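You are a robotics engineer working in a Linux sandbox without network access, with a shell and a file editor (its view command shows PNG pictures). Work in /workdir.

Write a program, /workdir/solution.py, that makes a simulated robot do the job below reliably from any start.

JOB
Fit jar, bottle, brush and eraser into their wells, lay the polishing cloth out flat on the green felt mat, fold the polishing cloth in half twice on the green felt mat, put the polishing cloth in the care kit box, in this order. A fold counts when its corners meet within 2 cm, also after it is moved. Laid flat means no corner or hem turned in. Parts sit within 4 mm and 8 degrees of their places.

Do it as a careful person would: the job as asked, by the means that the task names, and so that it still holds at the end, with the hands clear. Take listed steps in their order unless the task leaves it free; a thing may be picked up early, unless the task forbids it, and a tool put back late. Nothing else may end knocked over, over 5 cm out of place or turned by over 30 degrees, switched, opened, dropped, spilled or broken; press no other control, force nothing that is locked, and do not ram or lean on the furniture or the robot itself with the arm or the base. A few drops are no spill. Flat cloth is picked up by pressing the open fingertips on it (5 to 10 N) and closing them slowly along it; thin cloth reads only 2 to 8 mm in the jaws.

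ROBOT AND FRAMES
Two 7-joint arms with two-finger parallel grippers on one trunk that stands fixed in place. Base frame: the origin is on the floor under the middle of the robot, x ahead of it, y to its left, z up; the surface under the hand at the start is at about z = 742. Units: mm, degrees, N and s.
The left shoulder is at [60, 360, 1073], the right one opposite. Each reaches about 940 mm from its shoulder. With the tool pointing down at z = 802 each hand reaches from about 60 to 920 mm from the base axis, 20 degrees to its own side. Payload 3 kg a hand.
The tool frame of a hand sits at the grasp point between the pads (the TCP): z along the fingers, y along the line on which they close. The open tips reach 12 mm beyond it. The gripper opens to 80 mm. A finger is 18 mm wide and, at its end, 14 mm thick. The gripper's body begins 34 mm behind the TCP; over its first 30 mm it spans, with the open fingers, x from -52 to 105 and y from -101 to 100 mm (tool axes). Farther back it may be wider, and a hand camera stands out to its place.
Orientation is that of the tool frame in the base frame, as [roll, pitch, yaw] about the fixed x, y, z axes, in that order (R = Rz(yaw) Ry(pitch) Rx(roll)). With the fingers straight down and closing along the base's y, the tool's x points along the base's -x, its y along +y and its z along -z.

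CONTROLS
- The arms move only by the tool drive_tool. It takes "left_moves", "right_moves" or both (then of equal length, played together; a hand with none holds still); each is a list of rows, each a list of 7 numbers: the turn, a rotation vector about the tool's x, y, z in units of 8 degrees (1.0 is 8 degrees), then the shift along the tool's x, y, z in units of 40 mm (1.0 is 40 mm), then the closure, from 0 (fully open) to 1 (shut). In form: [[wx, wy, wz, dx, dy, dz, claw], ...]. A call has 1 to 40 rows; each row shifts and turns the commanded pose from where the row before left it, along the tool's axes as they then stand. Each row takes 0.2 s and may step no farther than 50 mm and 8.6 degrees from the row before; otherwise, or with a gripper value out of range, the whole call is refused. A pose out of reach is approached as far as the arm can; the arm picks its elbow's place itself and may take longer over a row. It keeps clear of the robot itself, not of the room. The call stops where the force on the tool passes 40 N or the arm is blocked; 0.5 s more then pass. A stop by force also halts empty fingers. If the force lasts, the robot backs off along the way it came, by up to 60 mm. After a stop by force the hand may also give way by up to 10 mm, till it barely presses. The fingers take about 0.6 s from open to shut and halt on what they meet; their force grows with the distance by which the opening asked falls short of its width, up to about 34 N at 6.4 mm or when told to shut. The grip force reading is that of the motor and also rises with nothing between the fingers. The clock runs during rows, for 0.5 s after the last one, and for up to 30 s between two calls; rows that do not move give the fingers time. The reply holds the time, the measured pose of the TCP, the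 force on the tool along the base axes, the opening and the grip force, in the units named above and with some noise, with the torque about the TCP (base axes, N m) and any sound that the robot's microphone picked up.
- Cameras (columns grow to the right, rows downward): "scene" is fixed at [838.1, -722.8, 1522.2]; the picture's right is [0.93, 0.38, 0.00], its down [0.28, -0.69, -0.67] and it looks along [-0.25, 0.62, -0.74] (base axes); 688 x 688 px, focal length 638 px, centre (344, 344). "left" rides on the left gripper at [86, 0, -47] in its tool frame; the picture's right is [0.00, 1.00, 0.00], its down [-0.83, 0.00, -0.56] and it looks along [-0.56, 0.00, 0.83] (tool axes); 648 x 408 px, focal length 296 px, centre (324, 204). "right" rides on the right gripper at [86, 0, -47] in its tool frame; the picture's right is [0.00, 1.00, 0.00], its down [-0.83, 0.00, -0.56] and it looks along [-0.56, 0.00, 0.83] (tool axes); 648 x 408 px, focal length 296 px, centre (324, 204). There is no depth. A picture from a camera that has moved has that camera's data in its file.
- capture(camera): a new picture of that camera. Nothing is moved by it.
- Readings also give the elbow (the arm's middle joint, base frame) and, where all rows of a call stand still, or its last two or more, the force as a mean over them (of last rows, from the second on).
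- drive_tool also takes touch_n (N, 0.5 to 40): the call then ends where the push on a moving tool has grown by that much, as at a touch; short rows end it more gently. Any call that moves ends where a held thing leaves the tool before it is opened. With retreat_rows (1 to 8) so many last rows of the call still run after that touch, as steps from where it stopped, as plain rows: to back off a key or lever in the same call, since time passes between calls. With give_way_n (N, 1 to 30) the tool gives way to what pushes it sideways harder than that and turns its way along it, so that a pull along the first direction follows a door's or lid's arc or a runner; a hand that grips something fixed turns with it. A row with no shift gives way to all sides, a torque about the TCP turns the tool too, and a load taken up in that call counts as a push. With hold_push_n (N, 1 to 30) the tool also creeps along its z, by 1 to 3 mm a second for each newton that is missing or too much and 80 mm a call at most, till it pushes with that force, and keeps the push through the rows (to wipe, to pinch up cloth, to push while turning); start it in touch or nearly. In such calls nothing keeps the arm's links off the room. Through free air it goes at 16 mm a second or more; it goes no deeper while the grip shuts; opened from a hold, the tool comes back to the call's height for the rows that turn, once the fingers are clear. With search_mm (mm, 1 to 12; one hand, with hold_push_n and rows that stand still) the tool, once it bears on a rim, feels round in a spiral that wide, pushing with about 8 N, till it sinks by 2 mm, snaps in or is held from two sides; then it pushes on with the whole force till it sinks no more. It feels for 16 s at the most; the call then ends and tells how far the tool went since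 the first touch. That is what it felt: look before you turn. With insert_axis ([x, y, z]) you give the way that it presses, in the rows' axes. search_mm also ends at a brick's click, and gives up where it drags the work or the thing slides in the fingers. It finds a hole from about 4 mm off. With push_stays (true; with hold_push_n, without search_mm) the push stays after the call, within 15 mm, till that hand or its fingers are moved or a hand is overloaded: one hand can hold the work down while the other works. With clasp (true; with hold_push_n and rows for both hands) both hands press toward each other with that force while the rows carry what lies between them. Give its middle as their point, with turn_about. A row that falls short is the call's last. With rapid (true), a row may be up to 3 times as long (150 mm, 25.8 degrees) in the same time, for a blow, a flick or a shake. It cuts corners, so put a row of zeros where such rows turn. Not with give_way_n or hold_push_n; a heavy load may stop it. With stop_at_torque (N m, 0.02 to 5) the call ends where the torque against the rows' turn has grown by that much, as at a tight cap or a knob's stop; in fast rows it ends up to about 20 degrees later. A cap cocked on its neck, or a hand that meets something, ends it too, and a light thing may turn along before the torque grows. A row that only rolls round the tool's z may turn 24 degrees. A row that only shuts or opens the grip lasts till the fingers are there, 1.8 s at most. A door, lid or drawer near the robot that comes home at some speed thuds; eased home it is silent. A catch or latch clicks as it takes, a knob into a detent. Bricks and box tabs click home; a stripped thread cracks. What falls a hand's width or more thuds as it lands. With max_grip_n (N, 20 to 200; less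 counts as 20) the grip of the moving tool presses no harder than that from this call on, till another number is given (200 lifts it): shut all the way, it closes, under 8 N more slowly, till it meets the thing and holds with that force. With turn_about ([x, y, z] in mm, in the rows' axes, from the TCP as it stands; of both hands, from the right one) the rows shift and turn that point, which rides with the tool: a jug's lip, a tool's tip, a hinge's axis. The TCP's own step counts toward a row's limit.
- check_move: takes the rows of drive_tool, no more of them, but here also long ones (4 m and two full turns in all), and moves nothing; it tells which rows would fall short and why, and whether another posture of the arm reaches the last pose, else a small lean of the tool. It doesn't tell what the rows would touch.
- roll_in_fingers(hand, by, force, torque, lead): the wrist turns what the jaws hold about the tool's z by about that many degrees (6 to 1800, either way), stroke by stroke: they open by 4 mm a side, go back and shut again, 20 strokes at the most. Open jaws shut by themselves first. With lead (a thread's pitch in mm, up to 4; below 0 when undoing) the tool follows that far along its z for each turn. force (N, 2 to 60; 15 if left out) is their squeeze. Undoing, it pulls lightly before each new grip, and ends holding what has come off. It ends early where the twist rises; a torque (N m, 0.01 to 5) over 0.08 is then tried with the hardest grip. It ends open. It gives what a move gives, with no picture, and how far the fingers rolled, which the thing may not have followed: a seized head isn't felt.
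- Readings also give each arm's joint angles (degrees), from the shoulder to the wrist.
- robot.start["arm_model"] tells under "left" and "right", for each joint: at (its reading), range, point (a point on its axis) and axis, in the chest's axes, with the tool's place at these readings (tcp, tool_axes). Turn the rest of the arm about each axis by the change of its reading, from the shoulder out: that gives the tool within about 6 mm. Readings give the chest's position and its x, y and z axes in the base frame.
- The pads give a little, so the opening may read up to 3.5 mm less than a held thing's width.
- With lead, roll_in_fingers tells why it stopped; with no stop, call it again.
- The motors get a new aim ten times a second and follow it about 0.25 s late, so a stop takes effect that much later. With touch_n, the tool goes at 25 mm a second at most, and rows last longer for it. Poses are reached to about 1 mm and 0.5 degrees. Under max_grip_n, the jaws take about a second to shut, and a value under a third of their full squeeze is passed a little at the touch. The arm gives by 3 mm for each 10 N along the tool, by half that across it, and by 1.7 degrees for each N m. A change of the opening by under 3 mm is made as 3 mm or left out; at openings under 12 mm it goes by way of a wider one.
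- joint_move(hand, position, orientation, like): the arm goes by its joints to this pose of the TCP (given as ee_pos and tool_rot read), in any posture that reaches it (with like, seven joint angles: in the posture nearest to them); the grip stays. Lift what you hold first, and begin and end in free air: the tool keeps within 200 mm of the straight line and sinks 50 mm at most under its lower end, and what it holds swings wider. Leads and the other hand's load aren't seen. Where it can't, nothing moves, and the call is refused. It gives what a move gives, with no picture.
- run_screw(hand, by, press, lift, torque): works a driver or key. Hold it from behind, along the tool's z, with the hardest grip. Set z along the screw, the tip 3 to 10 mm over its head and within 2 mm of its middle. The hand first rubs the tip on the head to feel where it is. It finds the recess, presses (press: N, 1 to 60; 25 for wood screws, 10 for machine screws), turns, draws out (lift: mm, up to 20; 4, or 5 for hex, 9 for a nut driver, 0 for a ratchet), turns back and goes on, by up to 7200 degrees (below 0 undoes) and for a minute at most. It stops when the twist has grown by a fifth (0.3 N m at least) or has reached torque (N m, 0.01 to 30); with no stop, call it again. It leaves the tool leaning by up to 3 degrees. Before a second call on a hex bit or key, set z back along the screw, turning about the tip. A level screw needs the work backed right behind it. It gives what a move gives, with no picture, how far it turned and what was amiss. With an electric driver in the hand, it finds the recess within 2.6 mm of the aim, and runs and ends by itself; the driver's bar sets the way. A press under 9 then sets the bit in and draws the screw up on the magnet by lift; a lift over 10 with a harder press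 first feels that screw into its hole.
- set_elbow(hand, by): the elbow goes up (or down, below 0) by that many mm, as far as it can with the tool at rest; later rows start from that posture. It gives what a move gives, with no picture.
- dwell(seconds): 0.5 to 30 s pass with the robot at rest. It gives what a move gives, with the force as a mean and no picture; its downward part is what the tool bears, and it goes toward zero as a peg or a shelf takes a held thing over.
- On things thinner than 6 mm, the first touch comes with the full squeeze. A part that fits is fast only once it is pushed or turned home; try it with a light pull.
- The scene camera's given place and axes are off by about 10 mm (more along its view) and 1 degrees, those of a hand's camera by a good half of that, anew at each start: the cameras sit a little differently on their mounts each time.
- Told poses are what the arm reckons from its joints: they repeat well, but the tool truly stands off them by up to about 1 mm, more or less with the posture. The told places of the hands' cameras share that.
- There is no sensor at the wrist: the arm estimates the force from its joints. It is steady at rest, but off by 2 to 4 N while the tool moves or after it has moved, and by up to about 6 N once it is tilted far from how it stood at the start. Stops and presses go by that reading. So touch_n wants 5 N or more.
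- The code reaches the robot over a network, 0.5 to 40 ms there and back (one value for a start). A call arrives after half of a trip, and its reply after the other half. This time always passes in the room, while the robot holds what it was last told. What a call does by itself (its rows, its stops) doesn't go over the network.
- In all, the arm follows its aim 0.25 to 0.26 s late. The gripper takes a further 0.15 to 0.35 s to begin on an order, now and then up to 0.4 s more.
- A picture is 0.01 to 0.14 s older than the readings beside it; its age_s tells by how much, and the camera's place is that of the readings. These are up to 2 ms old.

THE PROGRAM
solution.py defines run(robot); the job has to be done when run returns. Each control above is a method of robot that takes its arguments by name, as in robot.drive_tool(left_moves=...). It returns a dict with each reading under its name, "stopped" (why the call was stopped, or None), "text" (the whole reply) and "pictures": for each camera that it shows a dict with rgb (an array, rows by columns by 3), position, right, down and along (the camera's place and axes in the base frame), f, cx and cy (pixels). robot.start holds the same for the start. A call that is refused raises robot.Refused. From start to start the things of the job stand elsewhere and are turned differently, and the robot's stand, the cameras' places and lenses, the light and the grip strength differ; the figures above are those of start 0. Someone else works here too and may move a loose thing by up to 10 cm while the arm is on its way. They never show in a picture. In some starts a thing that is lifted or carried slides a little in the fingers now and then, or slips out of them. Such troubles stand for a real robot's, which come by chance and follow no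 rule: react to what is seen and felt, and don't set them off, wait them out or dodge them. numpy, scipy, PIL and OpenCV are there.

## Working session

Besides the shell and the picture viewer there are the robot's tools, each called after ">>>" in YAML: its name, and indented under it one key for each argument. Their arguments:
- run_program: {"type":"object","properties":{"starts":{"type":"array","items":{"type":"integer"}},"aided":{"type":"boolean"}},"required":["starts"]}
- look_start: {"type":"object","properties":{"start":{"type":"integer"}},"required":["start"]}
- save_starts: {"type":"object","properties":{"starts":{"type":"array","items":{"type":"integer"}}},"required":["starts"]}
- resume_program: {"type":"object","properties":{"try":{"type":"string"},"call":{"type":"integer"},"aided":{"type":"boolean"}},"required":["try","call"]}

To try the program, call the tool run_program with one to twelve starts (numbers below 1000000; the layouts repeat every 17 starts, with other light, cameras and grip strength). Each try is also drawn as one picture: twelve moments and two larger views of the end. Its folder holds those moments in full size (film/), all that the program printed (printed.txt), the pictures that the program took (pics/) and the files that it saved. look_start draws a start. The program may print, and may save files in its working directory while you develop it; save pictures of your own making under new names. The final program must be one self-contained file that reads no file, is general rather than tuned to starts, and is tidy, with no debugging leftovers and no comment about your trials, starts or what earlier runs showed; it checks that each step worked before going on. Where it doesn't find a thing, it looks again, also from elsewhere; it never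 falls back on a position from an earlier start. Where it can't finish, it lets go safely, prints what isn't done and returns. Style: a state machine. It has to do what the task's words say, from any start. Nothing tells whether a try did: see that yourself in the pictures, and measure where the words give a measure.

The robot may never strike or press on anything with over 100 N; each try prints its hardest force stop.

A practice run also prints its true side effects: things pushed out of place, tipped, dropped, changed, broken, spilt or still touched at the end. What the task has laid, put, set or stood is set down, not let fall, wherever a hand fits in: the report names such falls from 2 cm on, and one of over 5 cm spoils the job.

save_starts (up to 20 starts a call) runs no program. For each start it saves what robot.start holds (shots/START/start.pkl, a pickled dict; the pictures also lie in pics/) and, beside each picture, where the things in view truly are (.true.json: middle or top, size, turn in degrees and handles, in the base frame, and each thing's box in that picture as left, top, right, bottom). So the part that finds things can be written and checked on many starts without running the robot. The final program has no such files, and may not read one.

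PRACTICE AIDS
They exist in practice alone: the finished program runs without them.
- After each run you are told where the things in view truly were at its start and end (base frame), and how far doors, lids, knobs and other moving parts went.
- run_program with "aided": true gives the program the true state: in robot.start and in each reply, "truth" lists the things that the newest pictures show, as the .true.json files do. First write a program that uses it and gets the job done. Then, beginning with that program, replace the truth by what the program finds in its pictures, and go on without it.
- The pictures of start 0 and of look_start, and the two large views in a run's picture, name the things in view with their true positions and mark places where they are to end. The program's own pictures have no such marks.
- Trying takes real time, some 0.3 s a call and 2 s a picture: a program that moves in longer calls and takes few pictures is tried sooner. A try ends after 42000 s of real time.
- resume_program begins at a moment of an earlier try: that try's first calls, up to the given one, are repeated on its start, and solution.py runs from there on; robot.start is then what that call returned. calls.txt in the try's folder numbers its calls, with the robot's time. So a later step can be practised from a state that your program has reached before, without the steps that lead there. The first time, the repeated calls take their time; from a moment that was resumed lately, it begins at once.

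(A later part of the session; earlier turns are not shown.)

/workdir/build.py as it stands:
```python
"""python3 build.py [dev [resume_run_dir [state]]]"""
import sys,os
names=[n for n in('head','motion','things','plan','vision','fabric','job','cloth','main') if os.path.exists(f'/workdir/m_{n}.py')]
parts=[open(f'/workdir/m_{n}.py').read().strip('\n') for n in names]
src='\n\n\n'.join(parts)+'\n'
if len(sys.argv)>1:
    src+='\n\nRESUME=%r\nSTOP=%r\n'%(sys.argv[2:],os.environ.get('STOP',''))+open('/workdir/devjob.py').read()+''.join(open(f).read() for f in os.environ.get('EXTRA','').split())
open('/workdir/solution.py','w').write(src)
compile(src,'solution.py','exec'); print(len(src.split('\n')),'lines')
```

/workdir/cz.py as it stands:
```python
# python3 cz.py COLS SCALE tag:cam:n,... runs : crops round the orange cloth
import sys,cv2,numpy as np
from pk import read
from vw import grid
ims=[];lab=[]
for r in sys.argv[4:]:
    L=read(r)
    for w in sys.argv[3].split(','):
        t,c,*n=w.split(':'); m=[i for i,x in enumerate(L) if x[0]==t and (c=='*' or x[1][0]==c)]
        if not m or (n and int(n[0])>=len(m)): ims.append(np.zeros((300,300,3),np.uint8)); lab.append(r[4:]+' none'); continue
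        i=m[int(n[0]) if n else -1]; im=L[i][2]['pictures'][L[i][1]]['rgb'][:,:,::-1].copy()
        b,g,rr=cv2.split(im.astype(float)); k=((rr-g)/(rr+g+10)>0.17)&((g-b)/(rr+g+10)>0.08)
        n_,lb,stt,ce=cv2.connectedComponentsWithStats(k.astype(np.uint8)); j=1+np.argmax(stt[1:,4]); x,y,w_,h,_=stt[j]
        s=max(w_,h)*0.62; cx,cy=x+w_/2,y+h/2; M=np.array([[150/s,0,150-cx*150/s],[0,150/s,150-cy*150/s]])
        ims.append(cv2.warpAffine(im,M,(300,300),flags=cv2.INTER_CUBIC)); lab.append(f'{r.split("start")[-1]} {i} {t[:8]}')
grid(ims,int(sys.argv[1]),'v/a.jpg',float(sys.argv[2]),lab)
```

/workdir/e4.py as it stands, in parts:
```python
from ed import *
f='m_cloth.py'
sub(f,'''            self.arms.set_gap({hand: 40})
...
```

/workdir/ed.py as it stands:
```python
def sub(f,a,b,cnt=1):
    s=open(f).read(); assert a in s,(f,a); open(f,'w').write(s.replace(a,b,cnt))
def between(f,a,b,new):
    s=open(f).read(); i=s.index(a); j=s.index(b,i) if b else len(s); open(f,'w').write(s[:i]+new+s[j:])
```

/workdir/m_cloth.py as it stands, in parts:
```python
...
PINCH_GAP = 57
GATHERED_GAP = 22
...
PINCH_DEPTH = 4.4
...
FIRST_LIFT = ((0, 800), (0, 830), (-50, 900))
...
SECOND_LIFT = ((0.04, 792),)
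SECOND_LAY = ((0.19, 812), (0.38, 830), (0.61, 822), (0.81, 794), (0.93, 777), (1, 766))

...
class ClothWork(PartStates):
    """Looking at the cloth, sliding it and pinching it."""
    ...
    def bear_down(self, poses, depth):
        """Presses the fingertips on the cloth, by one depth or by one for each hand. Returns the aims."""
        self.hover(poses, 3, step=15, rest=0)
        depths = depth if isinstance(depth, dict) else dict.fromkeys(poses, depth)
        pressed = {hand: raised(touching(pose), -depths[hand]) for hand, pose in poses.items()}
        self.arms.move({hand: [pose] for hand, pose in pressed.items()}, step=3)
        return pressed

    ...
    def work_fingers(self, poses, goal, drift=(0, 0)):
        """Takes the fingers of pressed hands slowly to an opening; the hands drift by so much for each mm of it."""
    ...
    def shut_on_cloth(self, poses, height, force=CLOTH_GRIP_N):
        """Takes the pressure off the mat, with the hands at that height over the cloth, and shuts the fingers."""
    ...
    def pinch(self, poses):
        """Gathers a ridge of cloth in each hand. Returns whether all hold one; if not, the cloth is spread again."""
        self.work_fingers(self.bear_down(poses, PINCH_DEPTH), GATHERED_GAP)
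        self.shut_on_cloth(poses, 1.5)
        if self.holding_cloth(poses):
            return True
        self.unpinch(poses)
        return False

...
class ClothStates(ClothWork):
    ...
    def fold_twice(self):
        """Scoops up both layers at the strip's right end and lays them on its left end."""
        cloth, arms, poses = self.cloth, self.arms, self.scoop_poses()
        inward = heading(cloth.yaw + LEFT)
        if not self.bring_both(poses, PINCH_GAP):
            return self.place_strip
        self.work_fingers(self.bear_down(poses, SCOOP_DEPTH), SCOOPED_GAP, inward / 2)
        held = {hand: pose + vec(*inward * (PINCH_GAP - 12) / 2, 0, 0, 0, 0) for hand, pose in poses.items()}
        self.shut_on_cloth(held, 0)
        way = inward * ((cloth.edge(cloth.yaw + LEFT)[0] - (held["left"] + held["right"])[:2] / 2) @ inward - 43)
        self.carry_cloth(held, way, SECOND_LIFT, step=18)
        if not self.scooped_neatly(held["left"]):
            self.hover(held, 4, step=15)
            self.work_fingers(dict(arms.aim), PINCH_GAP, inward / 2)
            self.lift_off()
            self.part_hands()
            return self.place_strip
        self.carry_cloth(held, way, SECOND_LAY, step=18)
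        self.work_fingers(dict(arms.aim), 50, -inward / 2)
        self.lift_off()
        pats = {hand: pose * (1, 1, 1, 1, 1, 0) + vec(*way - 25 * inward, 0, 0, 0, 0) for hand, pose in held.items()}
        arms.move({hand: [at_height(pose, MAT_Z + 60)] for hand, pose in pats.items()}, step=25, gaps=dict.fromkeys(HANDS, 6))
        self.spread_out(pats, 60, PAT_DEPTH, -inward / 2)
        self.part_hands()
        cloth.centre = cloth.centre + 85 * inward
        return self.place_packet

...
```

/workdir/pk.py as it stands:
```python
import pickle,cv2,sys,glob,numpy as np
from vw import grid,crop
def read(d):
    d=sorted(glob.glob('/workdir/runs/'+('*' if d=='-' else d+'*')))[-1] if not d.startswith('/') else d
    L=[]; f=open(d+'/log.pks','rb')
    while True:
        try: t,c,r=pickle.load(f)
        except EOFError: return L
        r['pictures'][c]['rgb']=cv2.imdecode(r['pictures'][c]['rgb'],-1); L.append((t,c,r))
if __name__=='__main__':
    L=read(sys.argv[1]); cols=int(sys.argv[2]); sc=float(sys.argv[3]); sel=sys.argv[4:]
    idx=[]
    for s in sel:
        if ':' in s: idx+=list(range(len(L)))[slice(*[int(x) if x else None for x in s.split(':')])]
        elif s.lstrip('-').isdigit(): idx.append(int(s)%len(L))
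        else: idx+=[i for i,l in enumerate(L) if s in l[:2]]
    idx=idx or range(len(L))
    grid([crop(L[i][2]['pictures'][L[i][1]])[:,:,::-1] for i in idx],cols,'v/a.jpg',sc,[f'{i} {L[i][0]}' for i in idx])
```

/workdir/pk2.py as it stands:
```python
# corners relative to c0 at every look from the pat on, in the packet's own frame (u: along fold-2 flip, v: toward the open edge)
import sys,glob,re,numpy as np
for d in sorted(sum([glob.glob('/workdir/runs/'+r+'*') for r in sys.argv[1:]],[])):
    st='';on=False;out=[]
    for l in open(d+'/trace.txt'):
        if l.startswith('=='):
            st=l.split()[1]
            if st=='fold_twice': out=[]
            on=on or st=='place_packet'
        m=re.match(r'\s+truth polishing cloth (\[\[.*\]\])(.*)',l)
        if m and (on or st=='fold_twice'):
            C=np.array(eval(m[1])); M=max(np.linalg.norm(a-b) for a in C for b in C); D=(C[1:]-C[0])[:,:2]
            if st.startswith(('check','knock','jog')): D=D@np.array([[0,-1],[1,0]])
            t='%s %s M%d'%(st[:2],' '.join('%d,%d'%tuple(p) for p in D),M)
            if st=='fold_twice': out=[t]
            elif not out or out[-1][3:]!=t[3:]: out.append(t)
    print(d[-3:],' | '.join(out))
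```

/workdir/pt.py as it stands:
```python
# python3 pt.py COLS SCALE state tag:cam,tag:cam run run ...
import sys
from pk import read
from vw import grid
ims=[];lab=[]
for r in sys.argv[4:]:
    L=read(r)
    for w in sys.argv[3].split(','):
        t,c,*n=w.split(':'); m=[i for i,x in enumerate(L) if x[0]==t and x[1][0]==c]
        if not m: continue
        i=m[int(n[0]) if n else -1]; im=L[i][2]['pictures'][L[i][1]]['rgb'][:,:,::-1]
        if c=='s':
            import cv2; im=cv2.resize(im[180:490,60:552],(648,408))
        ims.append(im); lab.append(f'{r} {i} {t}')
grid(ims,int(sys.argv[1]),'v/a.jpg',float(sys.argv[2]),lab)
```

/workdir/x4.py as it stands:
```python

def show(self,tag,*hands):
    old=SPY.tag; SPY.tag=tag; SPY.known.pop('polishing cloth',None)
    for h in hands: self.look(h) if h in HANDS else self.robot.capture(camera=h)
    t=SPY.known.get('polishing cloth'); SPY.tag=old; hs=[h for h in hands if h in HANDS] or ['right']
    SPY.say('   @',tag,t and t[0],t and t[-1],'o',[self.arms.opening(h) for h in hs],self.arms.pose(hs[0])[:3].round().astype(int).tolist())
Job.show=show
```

>>> resume_program:
  try: "109_start320"
  call: 170
  aided: true

```text
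start 320: the program ran to its end; ended at 230 s after 9 calls; force stops 0; side effects: care cloth is still touched; picture: runs/121_start320/film.png
truly, at the start (base frame, mm): shoe cream jar middle [715.0, -62.0, 763.0], turned 164.0 degrees; sole wash bottle middle [607.0, -32.0, 788.0], turned -163.0 degrees; polish brush middle [508.0, -128.0, 760.0], turned 117.0 degrees; suede eraser middle [784.0, -142.0, 758.0], turned -76.0 degrees; polishing cloth middle [694.0, 143.0, 753.0], its own corners [[587.0, 227.0, 744.0], [517.0, 114.0, 743.0], [805.0, 93.0, 743.0], [864.0, 192.0, 750.0]], 39% lying open; green felt mat top [710.0, -115.0, 742.0], turned 90.0 degrees; care kit box top [616.0, -420.0, 746.0], turned -90.0 degrees; care kit box middle [655.0, -420.0, 755.0], turned -90.0 degrees; number one cube middle [580.0, 440.0, 754.0], turned -96.0 degrees; harbour style block middle [642.0, 445.0, 754.0], turned -87.0 degrees; sale header middle [780.0, 460.0, 781.0], turned -90.0 degrees; header rack middle [780.0, 460.0, 750.0], turned -90.0 degrees; number zero cube middle [642.0, 530.0, 754.0], turned -82.0 degrees; dune style block middle [580.0, 530.0, 754.0], turned -90.0 degrees; meadow style block middle [704.0, 530.0, 754.0], turned -88.0 degrees
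truly, at the end (base frame, mm): polishing cloth middle [664.0, 88.0, 745.0], its own corners [[542.0, 245.0, 744.0], [545.0, -56.0, 743.0], [760.0, -76.0, 743.0], [803.0, 230.0, 743.0]], 80% lying open; green felt mat top [710.0, -115.0, 742.0], turned 90.0 degrees; number one cube middle [580.0, 440.0, 754.0], turned -96.0 degrees
variant 1
```

```bash
cd /workdir; for r in 120 121; do cat runs/${r}_*/printed.txt; grep "@\|max_grip" runs/${r}_*/trace.txt | sed 's/| l.*| r/r/' | cut -c1-200; done; python3 pt.py 3 0.6 gathered:r,eased:r,pinched:r 120 121
```

```text
variant 0
#3 t=224.9 real 10 n=7 {'max_grip_n': 200}  r [660.9, -21.9, 755.7] [-179.8, -0.2, -92.3] F[-1.7, 0.3, 8.2] o21.4 g2
   @ gathered [[539, 244, 743], [526, -57, 743], [792, -63, 743], [804, 246, 743]] 761.0 o [21.4] [661, -22, 756]
   @ eased [[539, 244, 744], [526, -57, 743], [791, -64, 743], [803, 245, 743]] 761.0 o [20.9] [661, -23, 758]
#8 t=228.6 real 7 n=1 {'max_grip_n': 20}  r [660.6, -23.0, 758.0] [-179.8, -0.2, -92.3] F[-0.6, 2.2, 0.2] o2.4 g23
   @ pinched [[541, 246, 744], [547, -57, 743], [767, -73, 743], [802, 235, 743]] 761.0 o [2.4] [661, -23, 758]
variant 1
#3 t=226.1 real 14 n=7 {'max_grip_n': 200}  r [662.8, -22.0, 755.8] [-179.8, -0.1, -92.3] F[-1.5, 0.5, 7.6] o21.1 g1
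   @ gathered [[540, 244, 743], [528, -57, 743], [794, -63, 743], [805, 247, 743]] 761.0 o [21.1] [663, -22, 756]
   @ eased [[541, 244, 744], [529, -57, 743], [792, -65, 743], [804, 244, 743]] 761.0 o [21.1] [661, -23, 758]
#8 t=230.3 real 7 n=1 {'max_grip_n': 20}  r [661.3, -22.5, 758.1] [-179.8, -0.1, -92.3] F[1.1, 1.8, 2.1] o2.4 g20
   @ pinched [[542, 245, 744], [545, -56, 743], [760, -76, 743], [803, 230, 743]] 768.0 o [2.4] [661, -22, 758]
```

View /workdir/v/a.jpg

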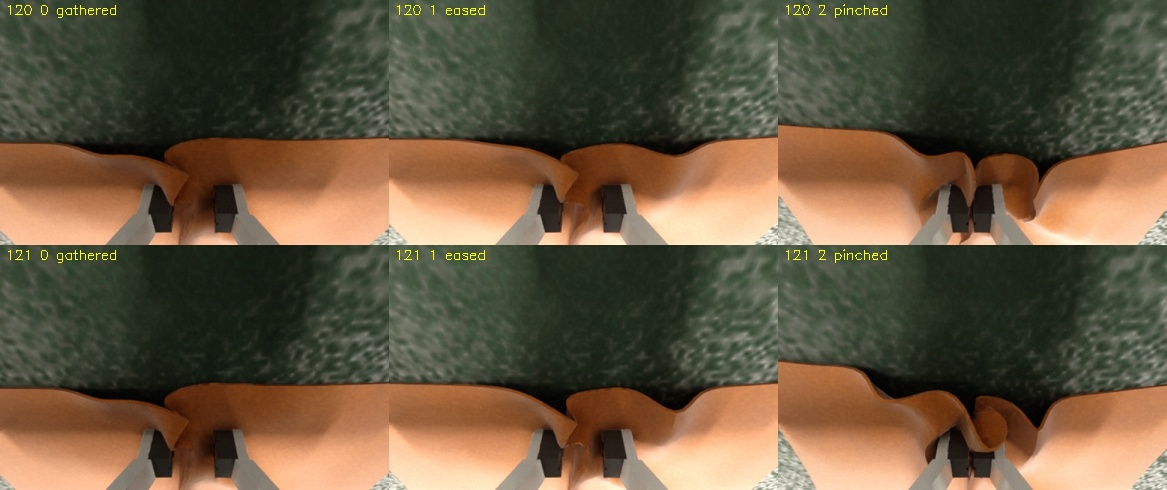

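```bash
cd /workdir; python3 - <<'E'
from ed import *
sub('m_cloth.py','''        self.work_fingers(self.bear_down(poses, PINCH_DEPTH), GATHERED_GAP)
        self.shut_on_cloth(poses, 1.5)
''','''        pressed = self.bear_down(poses, PINCH_DEPTH)
        for gap in ((PINCH_GAP + GATHERED_GAP) / 2, GATHERED_GAP):
            self.work_fingers(pressed, gap)
        self.shut_on_cloth(poses, 1.5)
''')
sub('m_cloth.py','SECOND_LAY = ((0.19, 812), (0.38, 830), (0.61, 822), (0.81, 794), (0.93, 777), (1, 766))','SECOND_LAY = ((0.19, 820), (0.38, 852), (0.5, 860), (0.65, 855), (0.81, 830), (0.93, 796), (1, 766))')
sub('m_cloth.py','@ inward - 43)','@ inward - 48)')
E
cat > x13.py <<'E'

_carry=ClothWork.carry_cloth
def carry_cloth(self,poses,way,rows,**k):
    if rows is FIRST_LIFT: self.show('pinched','left','right')
    if rows is SECOND_LAY: self.show('Dlift','right')
    _carry(self,poses,way,rows,**k)
    if rows is SECOND_LAY: self.show('over','right')
ClothWork.carry_cloth=carry_cloth
_spread=ClothWork.spread_out
def spread_out(self,*a):
    if SPY.tag=='fold_twice': self.show('risen','right')
    _spread(self,*a)
    if SPY.tag=='fold_twice': self.show('after','right')
ClothWork.spread_out=spread_out
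E
python3 -c "print(round(abs(57-39.5)/5),round(abs(39-22)/5))"; EXTRA="x4.py x13.py" python3 build.py dev
```

```text
4 3
1961 lines
```

>>> run_program:
  starts: [315,316,318,320,324,325,326,327,328,329,330,331]
  aided: true

```text
start 315: the program ran to its end; ended at 648 s after 434 calls; force stops 2, the hardest at 46 N; side effects: none; picture: runs/122_start315/film.png
truly, at the start (base frame, mm): shoe cream jar middle [517.0, 16.0, 763.0], turned 84.0 degrees; sole wash bottle middle [618.0, -121.0, 788.0], turned 137.0 degrees; polish brush middle [494.0, -106.0, 760.0], turned -112.0 degrees; suede eraser middle [749.0, -63.0, 758.0], turned -34.0 degrees; polishing cloth middle [725.0, 167.0, 753.0], its own corners [[631.0, 264.0, 744.0], [546.0, 163.0, 743.0], [826.0, 99.0, 743.0], [900.0, 189.0, 748.0]], 39% lying open; green felt mat top [710.0, -115.0, 742.0], turned 90.0 degrees; care kit box top [616.0, -420.0, 746.0], turned -90.0 degrees; care kit box middle [655.0, -420.0, 755.0], turned -90.0 degrees
truly, at the end (base frame, mm): shoe cream jar middle [756.0, -354.0, 771.0], turned 84.0 degrees; sole wash bottle middle [756.0, -412.0, 796.0], turned 133.0 degrees; polish brush middle [773.0, -478.0, 768.0], turned -90.0 degrees; suede eraser middle [735.0, -478.0, 766.0], turned -90.0 degrees; polishing cloth middle [580.0, 123.0, 746.0], its own corners [[662.0, 266.0, 743.0], [605.0, -32.0, 744.0], [658.0, -1.0, 747.0], [660.0, 264.0, 745.0]], 47% lying open; green felt mat top [710.0, -115.0, 742.0], turned 90.0 degrees; care kit box top [616.0, -420.0, 746.0], turned -90.0 degrees; number one cube middle [580.0, 440.0, 754.0], turned -96.0 degrees; dune style block middle [580.0, 530.0, 754.0], turned -90.0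 degrees; harbour style block middle [642.0, 445.0, 754.0], turned -87.0 degrees; number zero cube middle [642.0, 530.0, 754.0], turned -82.0 degrees; care kit box middle [655.0, -420.0, 755.0], turned -90.0 degrees; meadow style block middle [704.0, 530.0, 754.0], turned -88.0 degrees; sale header middle [780.0, 460.0, 781.0], turned -90.0 degrees; header rack middle [780.0, 460.0, 750.0], turned -90.0 degrees
smooth_cloth smooth_cloth centre_cloth fold_once fold_twice fold_twice fold_twice fold_twice fold_twice fold_twice fold_twice fold_twice fold_twice fold_twice fold_twice fold_twice Stopped: place_strip does not succeed.
Not done: fold it a second time, put it in the box.

start 316: the program ran to its end; ended at 351 s after 250 calls; force stops 1, the hardest at 40 N; side effects: none; picture: runs/122_start316/film.png
truly, at the start (base frame, mm): shoe cream jar middle [737.0, -102.0, 763.0], turned 55.0 degrees; sole wash bottle middle [649.0, -152.0, 788.0], turned -33.0 degrees; polish brush middle [583.0, -143.0, 760.0], turned -86.0 degrees; suede eraser middle [587.0, -61.0, 758.0], turned -165.0 degrees; polishing cloth middle [727.0, 243.0, 753.0], its own corners [[623.0, 332.0, 744.0], [550.0, 220.0, 743.0], [834.0, 187.0, 743.0], [899.0, 280.0, 749.0]], 39% lying open; green felt mat top [710.0, -15.0, 742.0], turned 90.0 degrees; care kit box top [616.0, -320.0, 746.0], turned -90.0 degrees; care kit box middle [655.0, -320.0, 755.0], turned -90.0 degrees; number one cube middle [580.0, 540.0, 754.0], turned -96.0 degrees; harbour style block middle [642.0, 545.0, 754.0], turned -87.0 degrees; sale header middle [780.0, 560.0, 781.0], turned -90.0 degrees
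truly, at the end (base frame, mm): shoe cream jar middle [757.0, -254.0, 771.0], turned 54.0 degrees; sole wash bottle middle [758.0, -311.0, 796.0], turned -34.0 degrees; polish brush middle [774.0, -378.0, 768.0], turned -90.0 degrees; suede eraser middle [734.0, -377.0, 766.0], turned 90.0 degrees; polishing cloth middle [594.0, -293.0, 752.0], its own corners [[538.0, -221.0, 747.0], [523.0, -222.0, 756.0], [520.0, -221.0, 749.0], [530.0, -222.0, 748.0]], 25% lying open; green felt mat top [710.0, -15.0, 742.0], turned 90.0 degrees; care kit box top [616.0, -320.0, 746.0], turned -90.0 degrees; number one cube middle [580.0, 540.0, 754.0], turned -96.0 degrees; harbour style block middle [642.0, 545.0, 754.0], turned -87.0 degrees; dune style block middle [580.0, 630.0, 754.0], turned -90.0 degrees; care kit box middle [655.0, -320.0, 755.0], turned -90.0 degrees; number zero cube middle [642.0, 630.0, 754.0], turned -82.0 degrees; meadow style block middle [704.0, 630.0, 754.0], turned -88.0 degrees; sale header middle [780.0, 560.0, 781.0], turned -90.0 degrees
smooth_cloth smooth_cloth centre_cloth fold_once fold_twice square_packet take_packet stow_packet check_packet jog_packet check_packet check_parts Done.

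start 318: the program ran to its end; ended at 453 s after 311 calls; force stops 0; side effects: none; picture: runs/122_start318/film.png
truly, at the start (base frame, mm): shoe cream jar middle [666.0, 25.0, 763.0], turned -87.0 degrees; sole wash bottle middle [520.0, -205.0, 788.0], turned 9.0 degrees; polish brush middle [651.0, -115.0, 760.0], turned 160.0 degrees; suede eraser middle [566.0, -117.0, 758.0], turned -175.0 degrees; polishing cloth middle [714.0, 209.0, 753.0], its own corners [[621.0, 310.0, 744.0], [534.0, 209.0, 743.0], [813.0, 140.0, 743.0], [889.0, 227.0, 749.0]], 39% lying open; green felt mat top [710.0, -65.0, 742.0], turned 90.0 degrees; care kit box top [616.0, -370.0, 746.0], turned -90.0 degrees; care kit box middle [655.0, -370.0, 755.0], turned -90.0 degrees
truly, at the end (base frame, mm): shoe cream jar middle [757.0, -304.0, 771.0], turned -87.0 degrees; sole wash bottle middle [758.0, -362.0, 796.0], turned 9.0 degrees; polish brush middle [773.0, -428.0, 768.0], turned 90.0 degrees; suede eraser middle [736.0, -428.0, 766.0], turned 90.0 degrees; polishing cloth middle [598.0, -342.0, 751.0], its own corners [[541.0, -271.0, 747.0], [525.0, -273.0, 756.0], [516.0, -276.0, 754.0], [538.0, -272.0, 749.0]], 27% lying open; green felt mat top [710.0, -65.0, 742.0], turned 90.0 degrees; care kit box top [616.0, -370.0, 746.0], turned -90.0 degrees; number one cube middle [580.0, 490.0, 754.0], turned -96.0 degrees; dune style block middle [580.0, 580.0, 754.0], turned -90.0 degrees; harbour style block middle [642.0, 495.0, 754.0], turned -87.0 degrees; number zero cube middle [642.0, 580.0, 754.0], turned -82.0 degrees; care kit box middle [655.0, -370.0, 755.0], turned -90.0 degrees; meadow style block middle [704.0, 580.0, 754.0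], turned -88.0 degrees; sale header middle [780.0, 510.0, 781.0], turned -90.0 degrees; header rack middle [780.0, 510.0, 750.0], turned -90.0 degrees
inspect_part smooth_cloth smooth_cloth centre_cloth fold_once fold_twice fold_twice square_packet take_packet stow_packet check_packet jog_packet check_packet check_parts Done.

start 320: the program ran to its end; ended at 435 s after 301 calls; force stops 0; side effects: none; picture: runs/122_start320/film.png
truly, at the start (base frame, mm): shoe cream jar middle [715.0, -62.0, 763.0], turned 164.0 degrees; sole wash bottle middle [607.0, -32.0, 788.0], turned -163.0 degrees; polish brush middle [508.0, -128.0, 760.0], turned 117.0 degrees; suede eraser middle [784.0, -142.0, 758.0], turned -76.0 degrees; polishing cloth middle [694.0, 143.0, 753.0], its own corners [[587.0, 227.0, 744.0], [517.0, 114.0, 743.0], [805.0, 93.0, 743.0], [864.0, 192.0, 750.0]], 39% lying open; green felt mat top [710.0, -115.0, 742.0], turned 90.0 degrees; care kit box top [616.0, -420.0, 746.0], turned -90.0 degrees; care kit box middle [655.0, -420.0, 755.0], turned -90.0 degrees; number one cube middle [580.0, 440.0, 754.0], turned -96.0 degrees; harbour style block middle [642.0, 445.0, 754.0], turned -87.0 degrees; sale header middle [780.0, 460.0, 781.0], turned -90.0 degrees; header rack middle [780.0, 460.0, 750.0], turned -90.0 degrees; number zero cube middle [642.0, 530.0, 754.0], turned -82.0 degrees; dune style block middle [580.0, 530.0, 754.0], turned -90.0 degrees; meadow style block middle [704.0, 530.0, 754.0], turned -88.0 degrees
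truly, at the end (base frame, mm): shoe cream jar middle [758.0, -354.0, 771.0], turned 164.0 degrees; sole wash bottle middle [758.0, -412.0, 796.0], turned -163.0 degrees; polish brush middle [773.0, -478.0, 768.0], turned 90.0 degrees; suede eraser middle [736.0, -477.0, 766.0], turned -90.0 degrees; polishing cloth middle [593.0, -392.0, 752.0], its own corners [[526.0, -321.0, 747.0], [522.0, -322.0, 758.0], [516.0, -321.0, 757.0], [520.0, -329.0, 749.0]], 27% lying open; green felt mat top [710.0, -115.0, 742.0], turned 90.0 degrees; care kit box top [617.0, -420.0, 746.0], turned -90.0 degrees; number one cube middle [580.0, 440.0, 754.0], turned -96.0 degrees; harbour style block middle [642.0, 445.0, 754.0], turned -87.0 degrees; care kit box middle [656.0, -420.0, 755.0], turned -90.0 degrees
smooth_cloth smooth_cloth centre_cloth fold_once fold_twice fold_twice square_packet take_packet stow_packet check_packet jog_packet check_packet check_parts Done.

start 324: the program ran to its end; ended at 552 s after 388 calls; force stops 0; side effects: none; picture: runs/122_start324/film.png
truly, at the start (base frame, mm): shoe cream jar middle [771.0, 137.0, 763.0], turned 8.0 degrees; sole wash bottle middle [644.0, 92.0, 788.0], turned 176.0 degrees; polish brush middle [727.0, -63.0, 760.0], turned -42.0 degrees; suede eraser middle [636.0, -26.0, 758.0], turned 113.0 degrees; polishing cloth middle [732.0, 289.0, 753.0], its own corners [[635.0, 385.0, 744.0], [553.0, 282.0, 743.0], [834.0, 224.0, 743.0], [907.0, 314.0, 749.0]], 39% lying open; green felt mat top [710.0, 35.0, 742.0], turned 90.0 degrees; care kit box top [616.0, -270.0, 746.0], turned -90.0 degrees; care kit box middle [655.0, -270.0, 755.0], turned -90.0 degrees; number one cube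 middle [580.0, 590.0, 754.0], turned -96.0 degrees
truly, at the end (base frame, mm): shoe cream jar middle [757.0, -183.0, 771.0], turned 45.0 degrees; sole wash bottle middle [760.0, -241.0, 796.0], turned 179.0 degrees; polish brush middle [779.0, -305.0, 768.0], turned -87.0 degrees; suede eraser middle [741.0, -308.0, 766.0], turned 93.0 degrees; polishing cloth middle [590.0, -230.0, 750.0], its own corners [[521.0, -162.0, 747.0], [520.0, -166.0, 756.0], [514.0, -166.0, 752.0], [515.0, -162.0, 749.0]], 27% lying open; green felt mat top [710.0, 35.0, 742.0], turned 90.0 degrees; care kit box top [619.0, -256.0, 746.0], turned -87.0 degrees; number one cube middle [580.0, 590.0, 754.0], turned -96.0 degrees; harbour style block middle [642.0, 595.0, 754.0], turned -87.0 degrees; dune style block middle [580.0, 680.0, 754.0], turned -90.0 degrees; care kit box middle [658.0, -254.0, 755.0], turned -87.0 degrees; number zero cube middle [642.0, 680.0, 754.0], turned -82.0 degrees
inspect_part stand_part inspect_part inspect_part inspect_part inspect_part stand_part inspect_part smooth_cloth smooth_cloth centre_cloth fold_once fold_twice square_packet take_packet stow_packet check_packet jog_packet check_packet check_parts Done.

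start 325: the program ran to its end; ended at 385 s after 265 calls; force stops 0; side effects: none; picture: runs/122_start325/film.png
truly, at the start (base frame, mm): shoe cream jar middle [651.0, -91.0, 763.0], turned 116.0 degrees; sole wash bottle middle [700.0, 81.0, 788.0], turned -176.0 degrees; polish brush middle [536.0, -148.0, 760.0], turned -88.0 degrees; suede eraser middle [670.0, -207.0, 758.0], turned -46.0 degrees; polishing cloth middle [694.0, 240.0, 753.0], its own corners [[586.0, 324.0, 744.0], [517.0, 210.0, 743.0], [804.0, 189.0, 743.0], [865.0, 286.0, 746.0]], 40% lying open; green felt mat top [710.0, -65.0, 742.0], turned 90.0 degrees; care kit box top [616.0, -370.0, 746.0], turned -90.0 degrees; care kit box middle [655.0, -370.0, 755.0], turned -90.0 degrees; number one cube middle [580.0, 490.0, 754.0], turned -96.0 degrees; harbour style block middle [642.0, 495.0, 754.0], turned -87.0 degrees
truly, at the end (base frame, mm): shoe cream jar middle [758.0, -305.0, 771.0], turned 116.0 degrees; sole wash bottle middle [757.0, -361.0, 796.0], turned -176.0 degrees; polish brush middle [773.0, -428.0, 768.0], turned -90.0 degrees; suede eraser middle [736.0, -429.0, 766.0], turned 90.0 degrees; polishing cloth middle [591.0, -343.0, 751.0], its own corners [[532.0, -271.0, 747.0], [518.0, -272.0, 757.0], [516.0, -277.0, 756.0], [521.0, -272.0, 748.0]], 26% lying open; green felt mat top [710.0, -65.0, 742.0], turned 90.0 degrees; care kit box top [616.0, -370.0, 746.0], turned -90.0 degrees; harbour style block middle [642.0, 495.0, 754.0], turned -87.0 degrees; care kit box middle [655.0, -370.0, 755.0], turned -90.0 degrees; sale header middle [780.0, 510.0, 781.0], turned -90.0 degrees
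smooth_cloth smooth_cloth centre_cloth fold_once fold_twice square_packet take_packet stow_packet check_packet jog_packet check_packet check_parts Done.

start 326: the program ran to its end; ended at 397 s after 273 calls; force stops 0; side effects: none; picture: runs/122_start326/film.png
truly, at the start (base frame, mm): shoe cream jar middle [721.0, 160.0, 763.0], turned -170.0 degrees; sole wash bottle middle [563.0, -6.0, 788.0], turned 32.0 degrees; polish brush middle [727.0, 20.0, 760.0], turned -111.0 degrees; suede eraser middle [626.0, 75.0, 758.0], turned 134.0 degrees; polishing cloth middle [722.0, 270.0, 753.0], its own corners [[614.0, 352.0, 744.0], [546.0, 240.0, 743.0], [833.0, 219.0, 743.0], [892.0, 317.0, 747.0]], 38% lying open; green felt mat top [710.0, 35.0, 742.0], turned 90.0 degrees; care kit box top [616.0, -270.0, 746.0], turned -90.0 degrees; care kit box middle [655.0, -270.0, 755.0], turned -90.0 degrees; number one cube middle [580.0, 590.0, 754.0], turned -96.0 degrees; harbour style block middle [642.0, 595.0, 754.0], turned -87.0 degrees
truly, at the end (base frame, mm): shoe cream jar middle [757.0, -204.0, 771.0], turned -170.0 degrees; sole wash bottle middle [758.0, -261.0, 796.0], turned 32.0 degrees; polish brush middle [774.0, -327.0, 768.0], turned -89.0 degrees; suede eraser middle [735.0, -328.0, 766.0], turned 90.0 degrees; polishing cloth middle [595.0, -242.0, 752.0], its own corners [[536.0, -171.0, 747.0], [522.0, -173.0, 753.0], [516.0, -174.0, 752.0], [531.0, -175.0, 747.0]], 27% lying open; green felt mat top [710.0, 35.0, 742.0], turned 90.0 degrees; care kit box top [616.0, -270.0, 746.0], turned -90.0 degrees; number one cube middle [580.0, 590.0, 754.0], turned -96.0 degrees; harbour style block middle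 [642.0, 595.0, 754.0], turned -87.0 degrees; care kit box middle [655.0, -270.0, 755.0], turned -90.0 degrees
smooth_cloth smooth_cloth centre_cloth fold_once fold_twice square_packet take_packet stow_packet check_packet jog_packet check_packet check_parts Done.

start 327: the program ran to its end; ended at 469 s after 333 calls; force stops 0; side effects: none; picture: runs/122_start327/film.png
truly, at the start (base frame, mm): shoe cream jar middle [575.0, 49.0, 763.0], turned 173.0 degrees; sole wash bottle middle [753.0, 34.0, 788.0], turned 107.0 degrees; polish brush middle [727.0, -106.0, 760.0], turned 113.0 degrees; suede eraser middle [575.0, -182.0, 758.0], turned 45.0 degrees; polishing cloth middle [705.0, 215.0, 753.0], its own corners [[593.0, 294.0, 744.0], [530.0, 177.0, 743.0], [818.0, 170.0, 743.0], [873.0, 269.0, 750.0]], 38% lying open; green felt mat top [710.0, -65.0, 742.0], turned 90.0 degrees; care kit box top [616.0, -370.0, 746.0], turned -90.0 degrees; care kit box middle [655.0, -370.0, 755.0], turned -90.0 degrees
truly, at the end (base frame, mm): shoe cream jar middle [757.0, -305.0, 771.0], turned 180.0 degrees; sole wash bottle middle [757.0, -362.0, 796.0], turned 18.0 degrees; polish brush middle [773.0, -430.0, 768.0], turned 90.0 degrees; suede eraser middle [734.0, -430.0, 766.0], turned 90.0 degrees; polishing cloth middle [588.0, -343.0, 750.0], its own corners [[521.0, -271.0, 747.0], [528.0, -272.0, 753.0], [516.0, -273.0, 750.0], [517.0, -271.0, 749.0]], 25% lying open; green felt mat top [710.0, -65.0, 742.0], turned 90.0 degrees; care kit box top [616.0, -371.0, 746.0], turned -90.0 degrees; harbour style block middle [642.0, 495.0, 754.0], turned -87.0 degrees; care kit box middle [655.0, -371.0, 755.0], turned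 -90.0 degrees
inspect_part inspect_part stand_part inspect_part smooth_cloth smooth_cloth centre_cloth fold_once fold_twice square_packet take_packet stow_packet check_packet jog_packet check_packet check_parts Done.

start 328: the program ran to its end; ended at 642 s after 445 calls; force stops 0; side effects: none; picture: runs/122_start328/film.png
truly, at the start (base frame, mm): shoe cream jar middle [588.0, 87.0, 763.0], turned 40.0 degrees; sole wash bottle middle [768.0, -9.0, 788.0], turned -25.0 degrees; polish brush middle [497.0, -53.0, 760.0], turned 88.0 degrees; suede eraser middle [638.0, 172.0, 758.0], turned -173.0 degrees; polishing cloth middle [704.0, 322.0, 753.0], its own corners [[604.0, 415.0, 744.0], [526.0, 306.0, 743.0], [809.0, 261.0, 743.0], [877.0, 353.0, 747.0]], 39% lying open; green felt mat top [710.0, 35.0, 742.0], turned 90.0 degrees; care kit box top [616.0, -270.0, 746.0], turned -90.0 degrees; care kit box middle [655.0, -270.0, 755.0], turned -90.0 degrees; number one cube middle [580.0, 590.0, 754.0], turned -96.0 degrees
truly, at the end (base frame, mm): shoe cream jar middle [758.0, -204.0, 771.0], turned 40.0 degrees; sole wash bottle middle [758.0, -261.0, 796.0], turned -25.0 degrees; polish brush middle [773.0, -327.0, 768.0], turned 90.0 degrees; suede eraser middle [736.0, -328.0, 766.0], turned 90.0 degrees; polishing cloth middle [589.0, -241.0, 751.0], its own corners [[524.0, -171.0, 747.0], [525.0, -172.0, 760.0], [516.0, -171.0, 750.0], [516.0, -171.0, 748.0]], 26% lying open; green felt mat top [710.0, 35.0, 742.0], turned 90.0 degrees; care kit box top [616.0, -270.0, 746.0], turned -90.0 degrees; number one cube middle [580.0, 590.0, 754.0], turned -96.0 degrees; harbour style block middle [642.0, 595.0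, 754.0], turned -87.0 degrees; dune style block middle [580.0, 680.0, 754.0], turned -90.0 degrees; care kit box middle [655.0, -270.0, 755.0], turned -90.0 degrees; number zero cube middle [642.0, 680.0, 754.0], turned -82.0 degrees
inspect_part stand_part inspect_part smooth_cloth smooth_cloth centre_cloth fold_once fold_twice fold_twice fold_twice fold_twice fold_twice square_packet take_packet stow_packet check_packet jog_packet check_packet check_parts Done.

start 329: the program ran to its end; ended at 401 s after 266 calls; force stops 0; side effects: none; picture: runs/122_start329/film.png
truly, at the start (base frame, mm): shoe cream jar middle [612.0, 60.0, 763.0], turned 175.0 degrees; sole wash bottle middle [605.0, -69.0, 788.0], turned 27.0 degrees; polish brush middle [724.0, -10.0, 760.0], turned 103.0 degrees; suede eraser middle [579.0, -191.0, 758.0], turned 137.0 degrees; polishing cloth middle [695.0, 201.0, 753.0], its own corners [[602.0, 300.0, 744.0], [516.0, 198.0, 743.0], [795.0, 133.0, 743.0], [871.0, 219.0, 750.0]], 39% lying open; green felt mat top [710.0, -65.0, 742.0], turned 90.0 degrees; care kit box top [616.0, -370.0, 746.0], turned -90.0 degrees; care kit box middle [655.0, -370.0, 755.0], turned -90.0 degrees; number one cube middle [580.0, 490.0, 754.0], turned -96.0 degrees; harbour style block middle [642.0, 495.0, 754.0], turned -87.0 degrees; sale header middle [780.0, 510.0, 781.0], turned -90.0 degrees
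truly, at the end (base frame, mm): shoe cream jar middle [758.0, -305.0, 771.0], turned 175.0 degrees; sole wash bottle middle [759.0, -361.0, 796.0], turned 27.0 degrees; polish brush middle [774.0, -428.0, 768.0], turned 91.0 degrees; suede eraser middle [736.0, -428.0, 766.0], turned -90.0 degrees; polishing cloth middle [596.0, -341.0, 752.0], its own corners [[540.0, -271.0, 747.0], [517.0, -275.0, 750.0], [516.0, -276.0, 747.0], [538.0, -272.0, 748.0]], 27% lying open; green felt mat top [710.0, -65.0, 742.0], turned 90.0 degrees; care kit box top [617.0, -370.0, 746.0], turned -90.0 degrees; number one cube middle [580.0, 490.0, 754.0], turned -96.0 degrees; dune style block middle [580.0, 580.0, 754.0], turned -90.0 degrees; harbour style block middle [642.0, 495.0, 754.0], turned -87.0 degrees; number zero cube middle [642.0, 580.0, 754.0], turned -82.0 degrees; care kit box middle [656.0, -370.0, 755.0], turned -90.0 degrees; meadow style block middle [704.0, 580.0, 754.0], turned -88.0 degrees; sale header middle [780.0, 510.0, 781.0], turned -90.0 degrees; header rack middle [780.0, 510.0, 750.0], turned -90.0 degrees
smooth_cloth smooth_cloth centre_cloth fold_once fold_twice square_packet take_packet stow_packet check_packet jog_packet check_packet check_parts Done.

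start 330: the program ran to its end; ended at 428 s after 306 calls; force stops 2, the hardest at 61 N; side effects: none; picture: runs/122_start330/film.png
truly, at the start (base frame, mm): shoe cream jar middle [579.0, 15.0, 763.0], turned 118.0 degrees; sole wash bottle middle [666.0, -115.0, 788.0], turned -130.0 degrees; polish brush middle [592.0, -186.0, 760.0], turned 101.0 degrees; suede eraser middle [764.0, -23.0, 758.0], turned 144.0 degrees; polishing cloth middle [734.0, 223.0, 753.0], its own corners [[631.0, 314.0, 744.0], [555.0, 206.0, 743.0], [839.0, 164.0, 743.0], [907.0, 258.0, 749.0]], 39% lying open; green felt mat top [710.0, -65.0, 742.0], turned 90.0 degrees; care kit box top [616.0, -370.0, 746.0], turned -90.0 degrees; care kit box middle [655.0, -370.0, 755.0], turned -90.0 degrees; harbour style block middle [642.0, 495.0, 754.0], turned -87.0 degrees; number one cube middle [580.0, 490.0, 754.0], turned -96.0 degrees; sale header middle [780.0, 510.0, 781.0], turned -90.0 degrees; header rack middle [780.0, 510.0, 750.0], turned -90.0 degrees; number zero cube middle [642.0, 580.0, 754.0], turned -82.0 degrees; dune style block middle [580.0, 580.0, 754.0], turned -90.0 degrees; meadow style block middle [704.0, 580.0, 754.0], turned -88.0 degrees
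truly, at the end (base frame, mm): shoe cream jar middle [758.0, -305.0, 771.0], turned 111.0 degrees; sole wash bottle middle [733.0, -339.0, 781.0], turned -128.0 degrees; polish brush middle [772.0, -429.0, 768.0], turned 90.0 degrees; suede eraser middle [736.0, -428.0, 766.0], turned 90.0 degrees; polishing cloth middle [590.0, -345.0, 764.0], its own corners [[522.0, -319.0, 747.0], [519.0, -299.0, 750.0], [518.0, -333.0, 754.0], [526.0, -325.0, 749.0]], 18% lying open; green felt mat top [710.0, -65.0, 742.0], turned 90.0 degrees; care kit box top [617.0, -371.0, 746.0], turned -90.0 degrees; number one cube middle [580.0, 490.0, 754.0], turned -96.0 degrees; dune style block middle [580.0, 580.0, 754.0], turned -90.0 degrees; harbour style block middle [642.0, 495.0, 754.0], turned -87.0 degrees; number zero cube middle [642.0, 580.0, 754.0], turned -82.0 degrees; care kit box middle [656.0, -371.0, 755.0], turned -90.0 degrees; meadow style block middle [704.0, 580.0, 754.0], turned -88.0 degrees; sale header middle [780.0, 510.0, 781.0], turned -90.0 degrees; header rack middle [780.0, 510.0, 750.0], turned -90.0 degrees
smooth_cloth smooth_cloth centre_cloth fold_once fold_twice square_packet take_packet stow_packet check_packet jog_packet check_packet jog_packet check_packet Stopped: the cloth does not lie neatly in the box.
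Not done: put it in the box.

start 331: the program ran to its end; ended at 429 s after 295 calls; force stops 0; side effects: none; picture: runs/122_start331/film.png
truly, at the start (base frame, mm): shoe cream jar middle [708.0, 9.0, 763.0], turned -91.0 degrees; sole wash bottle middle [650.0, 121.0, 788.0], turned -131.0 degrees; polish brush middle [580.0, 39.0, 760.0], turned 120.0 degrees; suede eraser middle [791.0, -45.0, 758.0], turned 76.0 degrees; polishing cloth middle [785.0, 337.0, 753.0], its own corners [[663.0, 399.0, 744.0], [617.0, 274.0, 743.0], [902.0, 307.0, 743.0], [945.0, 412.0, 750.0]], 39% lying open; green felt mat top [760.0, 35.0, 742.0], turned 90.0 degrees; care kit box top [666.0, -270.0, 746.0], turned -90.0 degrees; care kit box middle [705.0, -270.0, 755.0], turned -90.0 degrees; number one cube middle [630.0, 590.0, 754.0], turned -96.0 degrees; harbour style block middle [692.0, 595.0, 754.0], turned -87.0 degrees; sale header middle [830.0, 610.0, 781.0], turned -90.0 degrees
truly, at the end (base frame, mm): shoe cream jar middle [807.0, -204.0, 771.0], turned -91.0 degrees; sole wash bottle middle [808.0, -262.0, 796.0], turned -131.0 degrees; polish brush middle [822.0, -328.0, 768.0], turned 90.0 degrees; suede eraser middle [786.0, -328.0, 766.0], turned 90.0 degrees; polishing cloth middle [646.0, -242.0, 751.0], its own corners [[597.0, -171.0, 747.0], [566.0, -171.0, 749.0], [566.0, -171.0, 747.0], [592.0, -171.0, 750.0]], 27% lying open; green felt mat top [760.0, 35.0, 742.0], turned 90.0 degrees; care kit box top [666.0, -270.0, 746.0], turned -90.0 degrees; number one cube middle [630.0, 590.0, 754.0], turned -96.0 degrees; harbour style block middle [692.0, 595.0, 754.0], turned -87.0 degrees; dune style block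 middle [630.0, 680.0, 754.0], turned -90.0 degrees; care kit box middle [705.0, -270.0, 755.0], turned -90.0 degrees; number zero cube middle [692.0, 680.0, 754.0], turned -82.0 degrees
smooth_cloth smooth_cloth centre_cloth fold_once fold_twice fold_twice square_packet take_packet stow_packet check_packet jog_packet check_packet check_parts Done.
```

```bash
cd /workdir; python3 rep.py 122; python3 pk2.py 122 | cut -c1-200; python3 cz.py 6 1.0 'take_packet:r:-1' $(ls runs | grep ^122)
```

```text
315 648s t4 i4 | sm2 ce F1 F212 | f1 3/45 3/53 | 2.6/3.2 2.4/3.0 2.7/3.7 2.7/3.4 2.6/3.7 2.2/3.7 2.6/3.8 2.6/4.0 2.6/4.0 2.4/3.8 2.4/4.0 2.6/4.0 | | F2#257 F2#301 place_strip does not succeed. 
316 351s t4 i4 | sm2 ce F1 F2 tp jog | f1 9/5 | 6.1/3.4 | pp23 tp19 ck12 ck18 | sq#210  
318 452s t5 i4 insp | sm2 ce F1 F22 tp jog | f1 9/3 7/7 | 6.5/3.0 6.5/3.4 | pp35 tp33 ck29 ck26 |  
320 434s t4 i5 | sm2 ce F1 F22 tp jog | f1 11/8 11/13 | 3.4/3.4 5.3/3.6 | pp18 tp19 ck14 ck14 |  
324 551s t10 i4 insp stand insp insp insp insp stand insp | sm2 ce F1 F2 tp jog | f1 9/4 | 7.0/3.1 | pp14 tp11 ck24 ck9 |  
325 384s t4 i4 | sm2 ce F1 F2 tp jog | f1 7/5 | 5.8/3.4 | pp14 tp14 ck22 ck19 |  
326 397s t4 i4 | sm2 ce F1 F2 tp jog | f1 9/5 | 5.2/3.5 | pp25 tp26 ck21 ck20 |  
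327 469s t7 i4 insp insp stand insp | sm2 ce F1 F2 tp jog | f1 9/4 | 5.7/13.2 | pp15 tp11 ck21 ck12 |  
328 641s t6 i11 insp stand insp | sm2 ce F1 F25 tp jog | f1 7/4 8/6 | 3.3/3.4 3.4/3.6 14.8/3.6 11.3/3.6 6.3/3.5 | pp14 tp15 ck23 ck15 |  
329 400s t4 i5 | sm2 ce F1 F2 tp jog | f1 6/5 | 6.3/3.7 | pp37 tp34 ck33 ck24 |  
330 427s t4 i8 | sm2 ce F1 F2 tp jog2 | f1 10/4 | 6.2/3.6 | pp12 tp12 ck28 ck34 ck34 | jog#288 jog#289 the cloth does not lie neatly in the box. 
331 429s t4 i4 | sm2 ce F1 F22 tp jog | f1 10/4 9/3 | 6.0/2.8 6.6/6.4 | pp31 tp28 ck26 ck31 |  
315 
316 fo -13,14 7,16 6,6 M23 | pl -15,13 6,14 5,5 M23 | ta -11,10 5,14 3,6 M19 | ch -5,5 -1,12 -7,1 M12 | ch -1,15 0,18 -1,8 M18
318 fo 3,7 2,35 2,6 M35 | pl 4,8 4,35 3,6 M35 | ta 4,8 0,30 3,6 M33 | ch -10,8 -9,26 -7,-3 M29 | ch -2,16 -5,25 -1,3 M26
320 fo -2,11 8,15 0,10 M17 | pl -3,13 7,16 -1,10 M18 | ta 0,12 3,14 0,9 M19 | ch -3,0 0,7 -12,4 M14 | ch -1,4 0,10 -8,6 M14
324 fo -10,8 0,12 7,5 M17 | pl -6,5 -1,12 6,5 M14 | ta -6,0 -4,6 0,1 M11 | ch -19,-12 -18,-3 -10,-3 M24 | ch -4,1 -4,7 0,6 M9
325 fo -6,7 0,11 5,4 M15 | pl -6,8 0,11 5,4 M14 | ta -4,4 -5,6 2,0 M14 | ch -18,1 -20,6 -16,-2 M22 | ch -1,14 -6,16 -1,11 M19
326 fo -4,9 9,24 6,5 M25 | pl -2,9 10,23 6,5 M25 | ta 1,11 7,25 4,5 M26 | ch -8,5 -6,20 -10,-1 M21 | ch -2,14 -3,20 -4,5 M20
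327 fo 6,2 7,10 7,5 M12 | pl 5,-6 7,7 7,4 M15 | ta 0,-8 0,3 1,1 M11 | ch -10,-18 -12,-4 -8,-5 M21 | ch -1,-7 -2,5 0,4 M12
328 fo 0,0 7,6 5,6 M13 | pl 1,-2 7,5 5,6 M14 | ta -3,-7 0,2 1,-1 M15 | ch -13,-14 -11,-4 -11,-3 M23 | ch -1,-1 0,8 0,8 M15
329 fo -4,25 8,36 4,5 M36 | pl 1,23 9,36 5,5 M37 | ta 2,23 9,33 4,5 M34 | ch -7,20 -1,32 -5,-1 M33 | ch -4,23 -5,24 -1,2 M24
330 fo 0,3 4,12 7,7 M13 | pl 0,-1 4,7 6,6 M12 | ta 0,-2 1,4 4,4 M12 | ch 9,-16 -14,1 -7,-3 M28 | ch 20,-3 -13,7 -8,-3 M34 | ch 20,3 -14,4 -6,-4 M34
331 fo -7,29 -1,31 7,6 M31 | pl -2,28 2,31 8,5 M31 | ta 1,28 4,25 3,5 M28 | ch -11,22 -9,25 -8,-1 M26 | ch 0,31 0,31 0,5 M31
```

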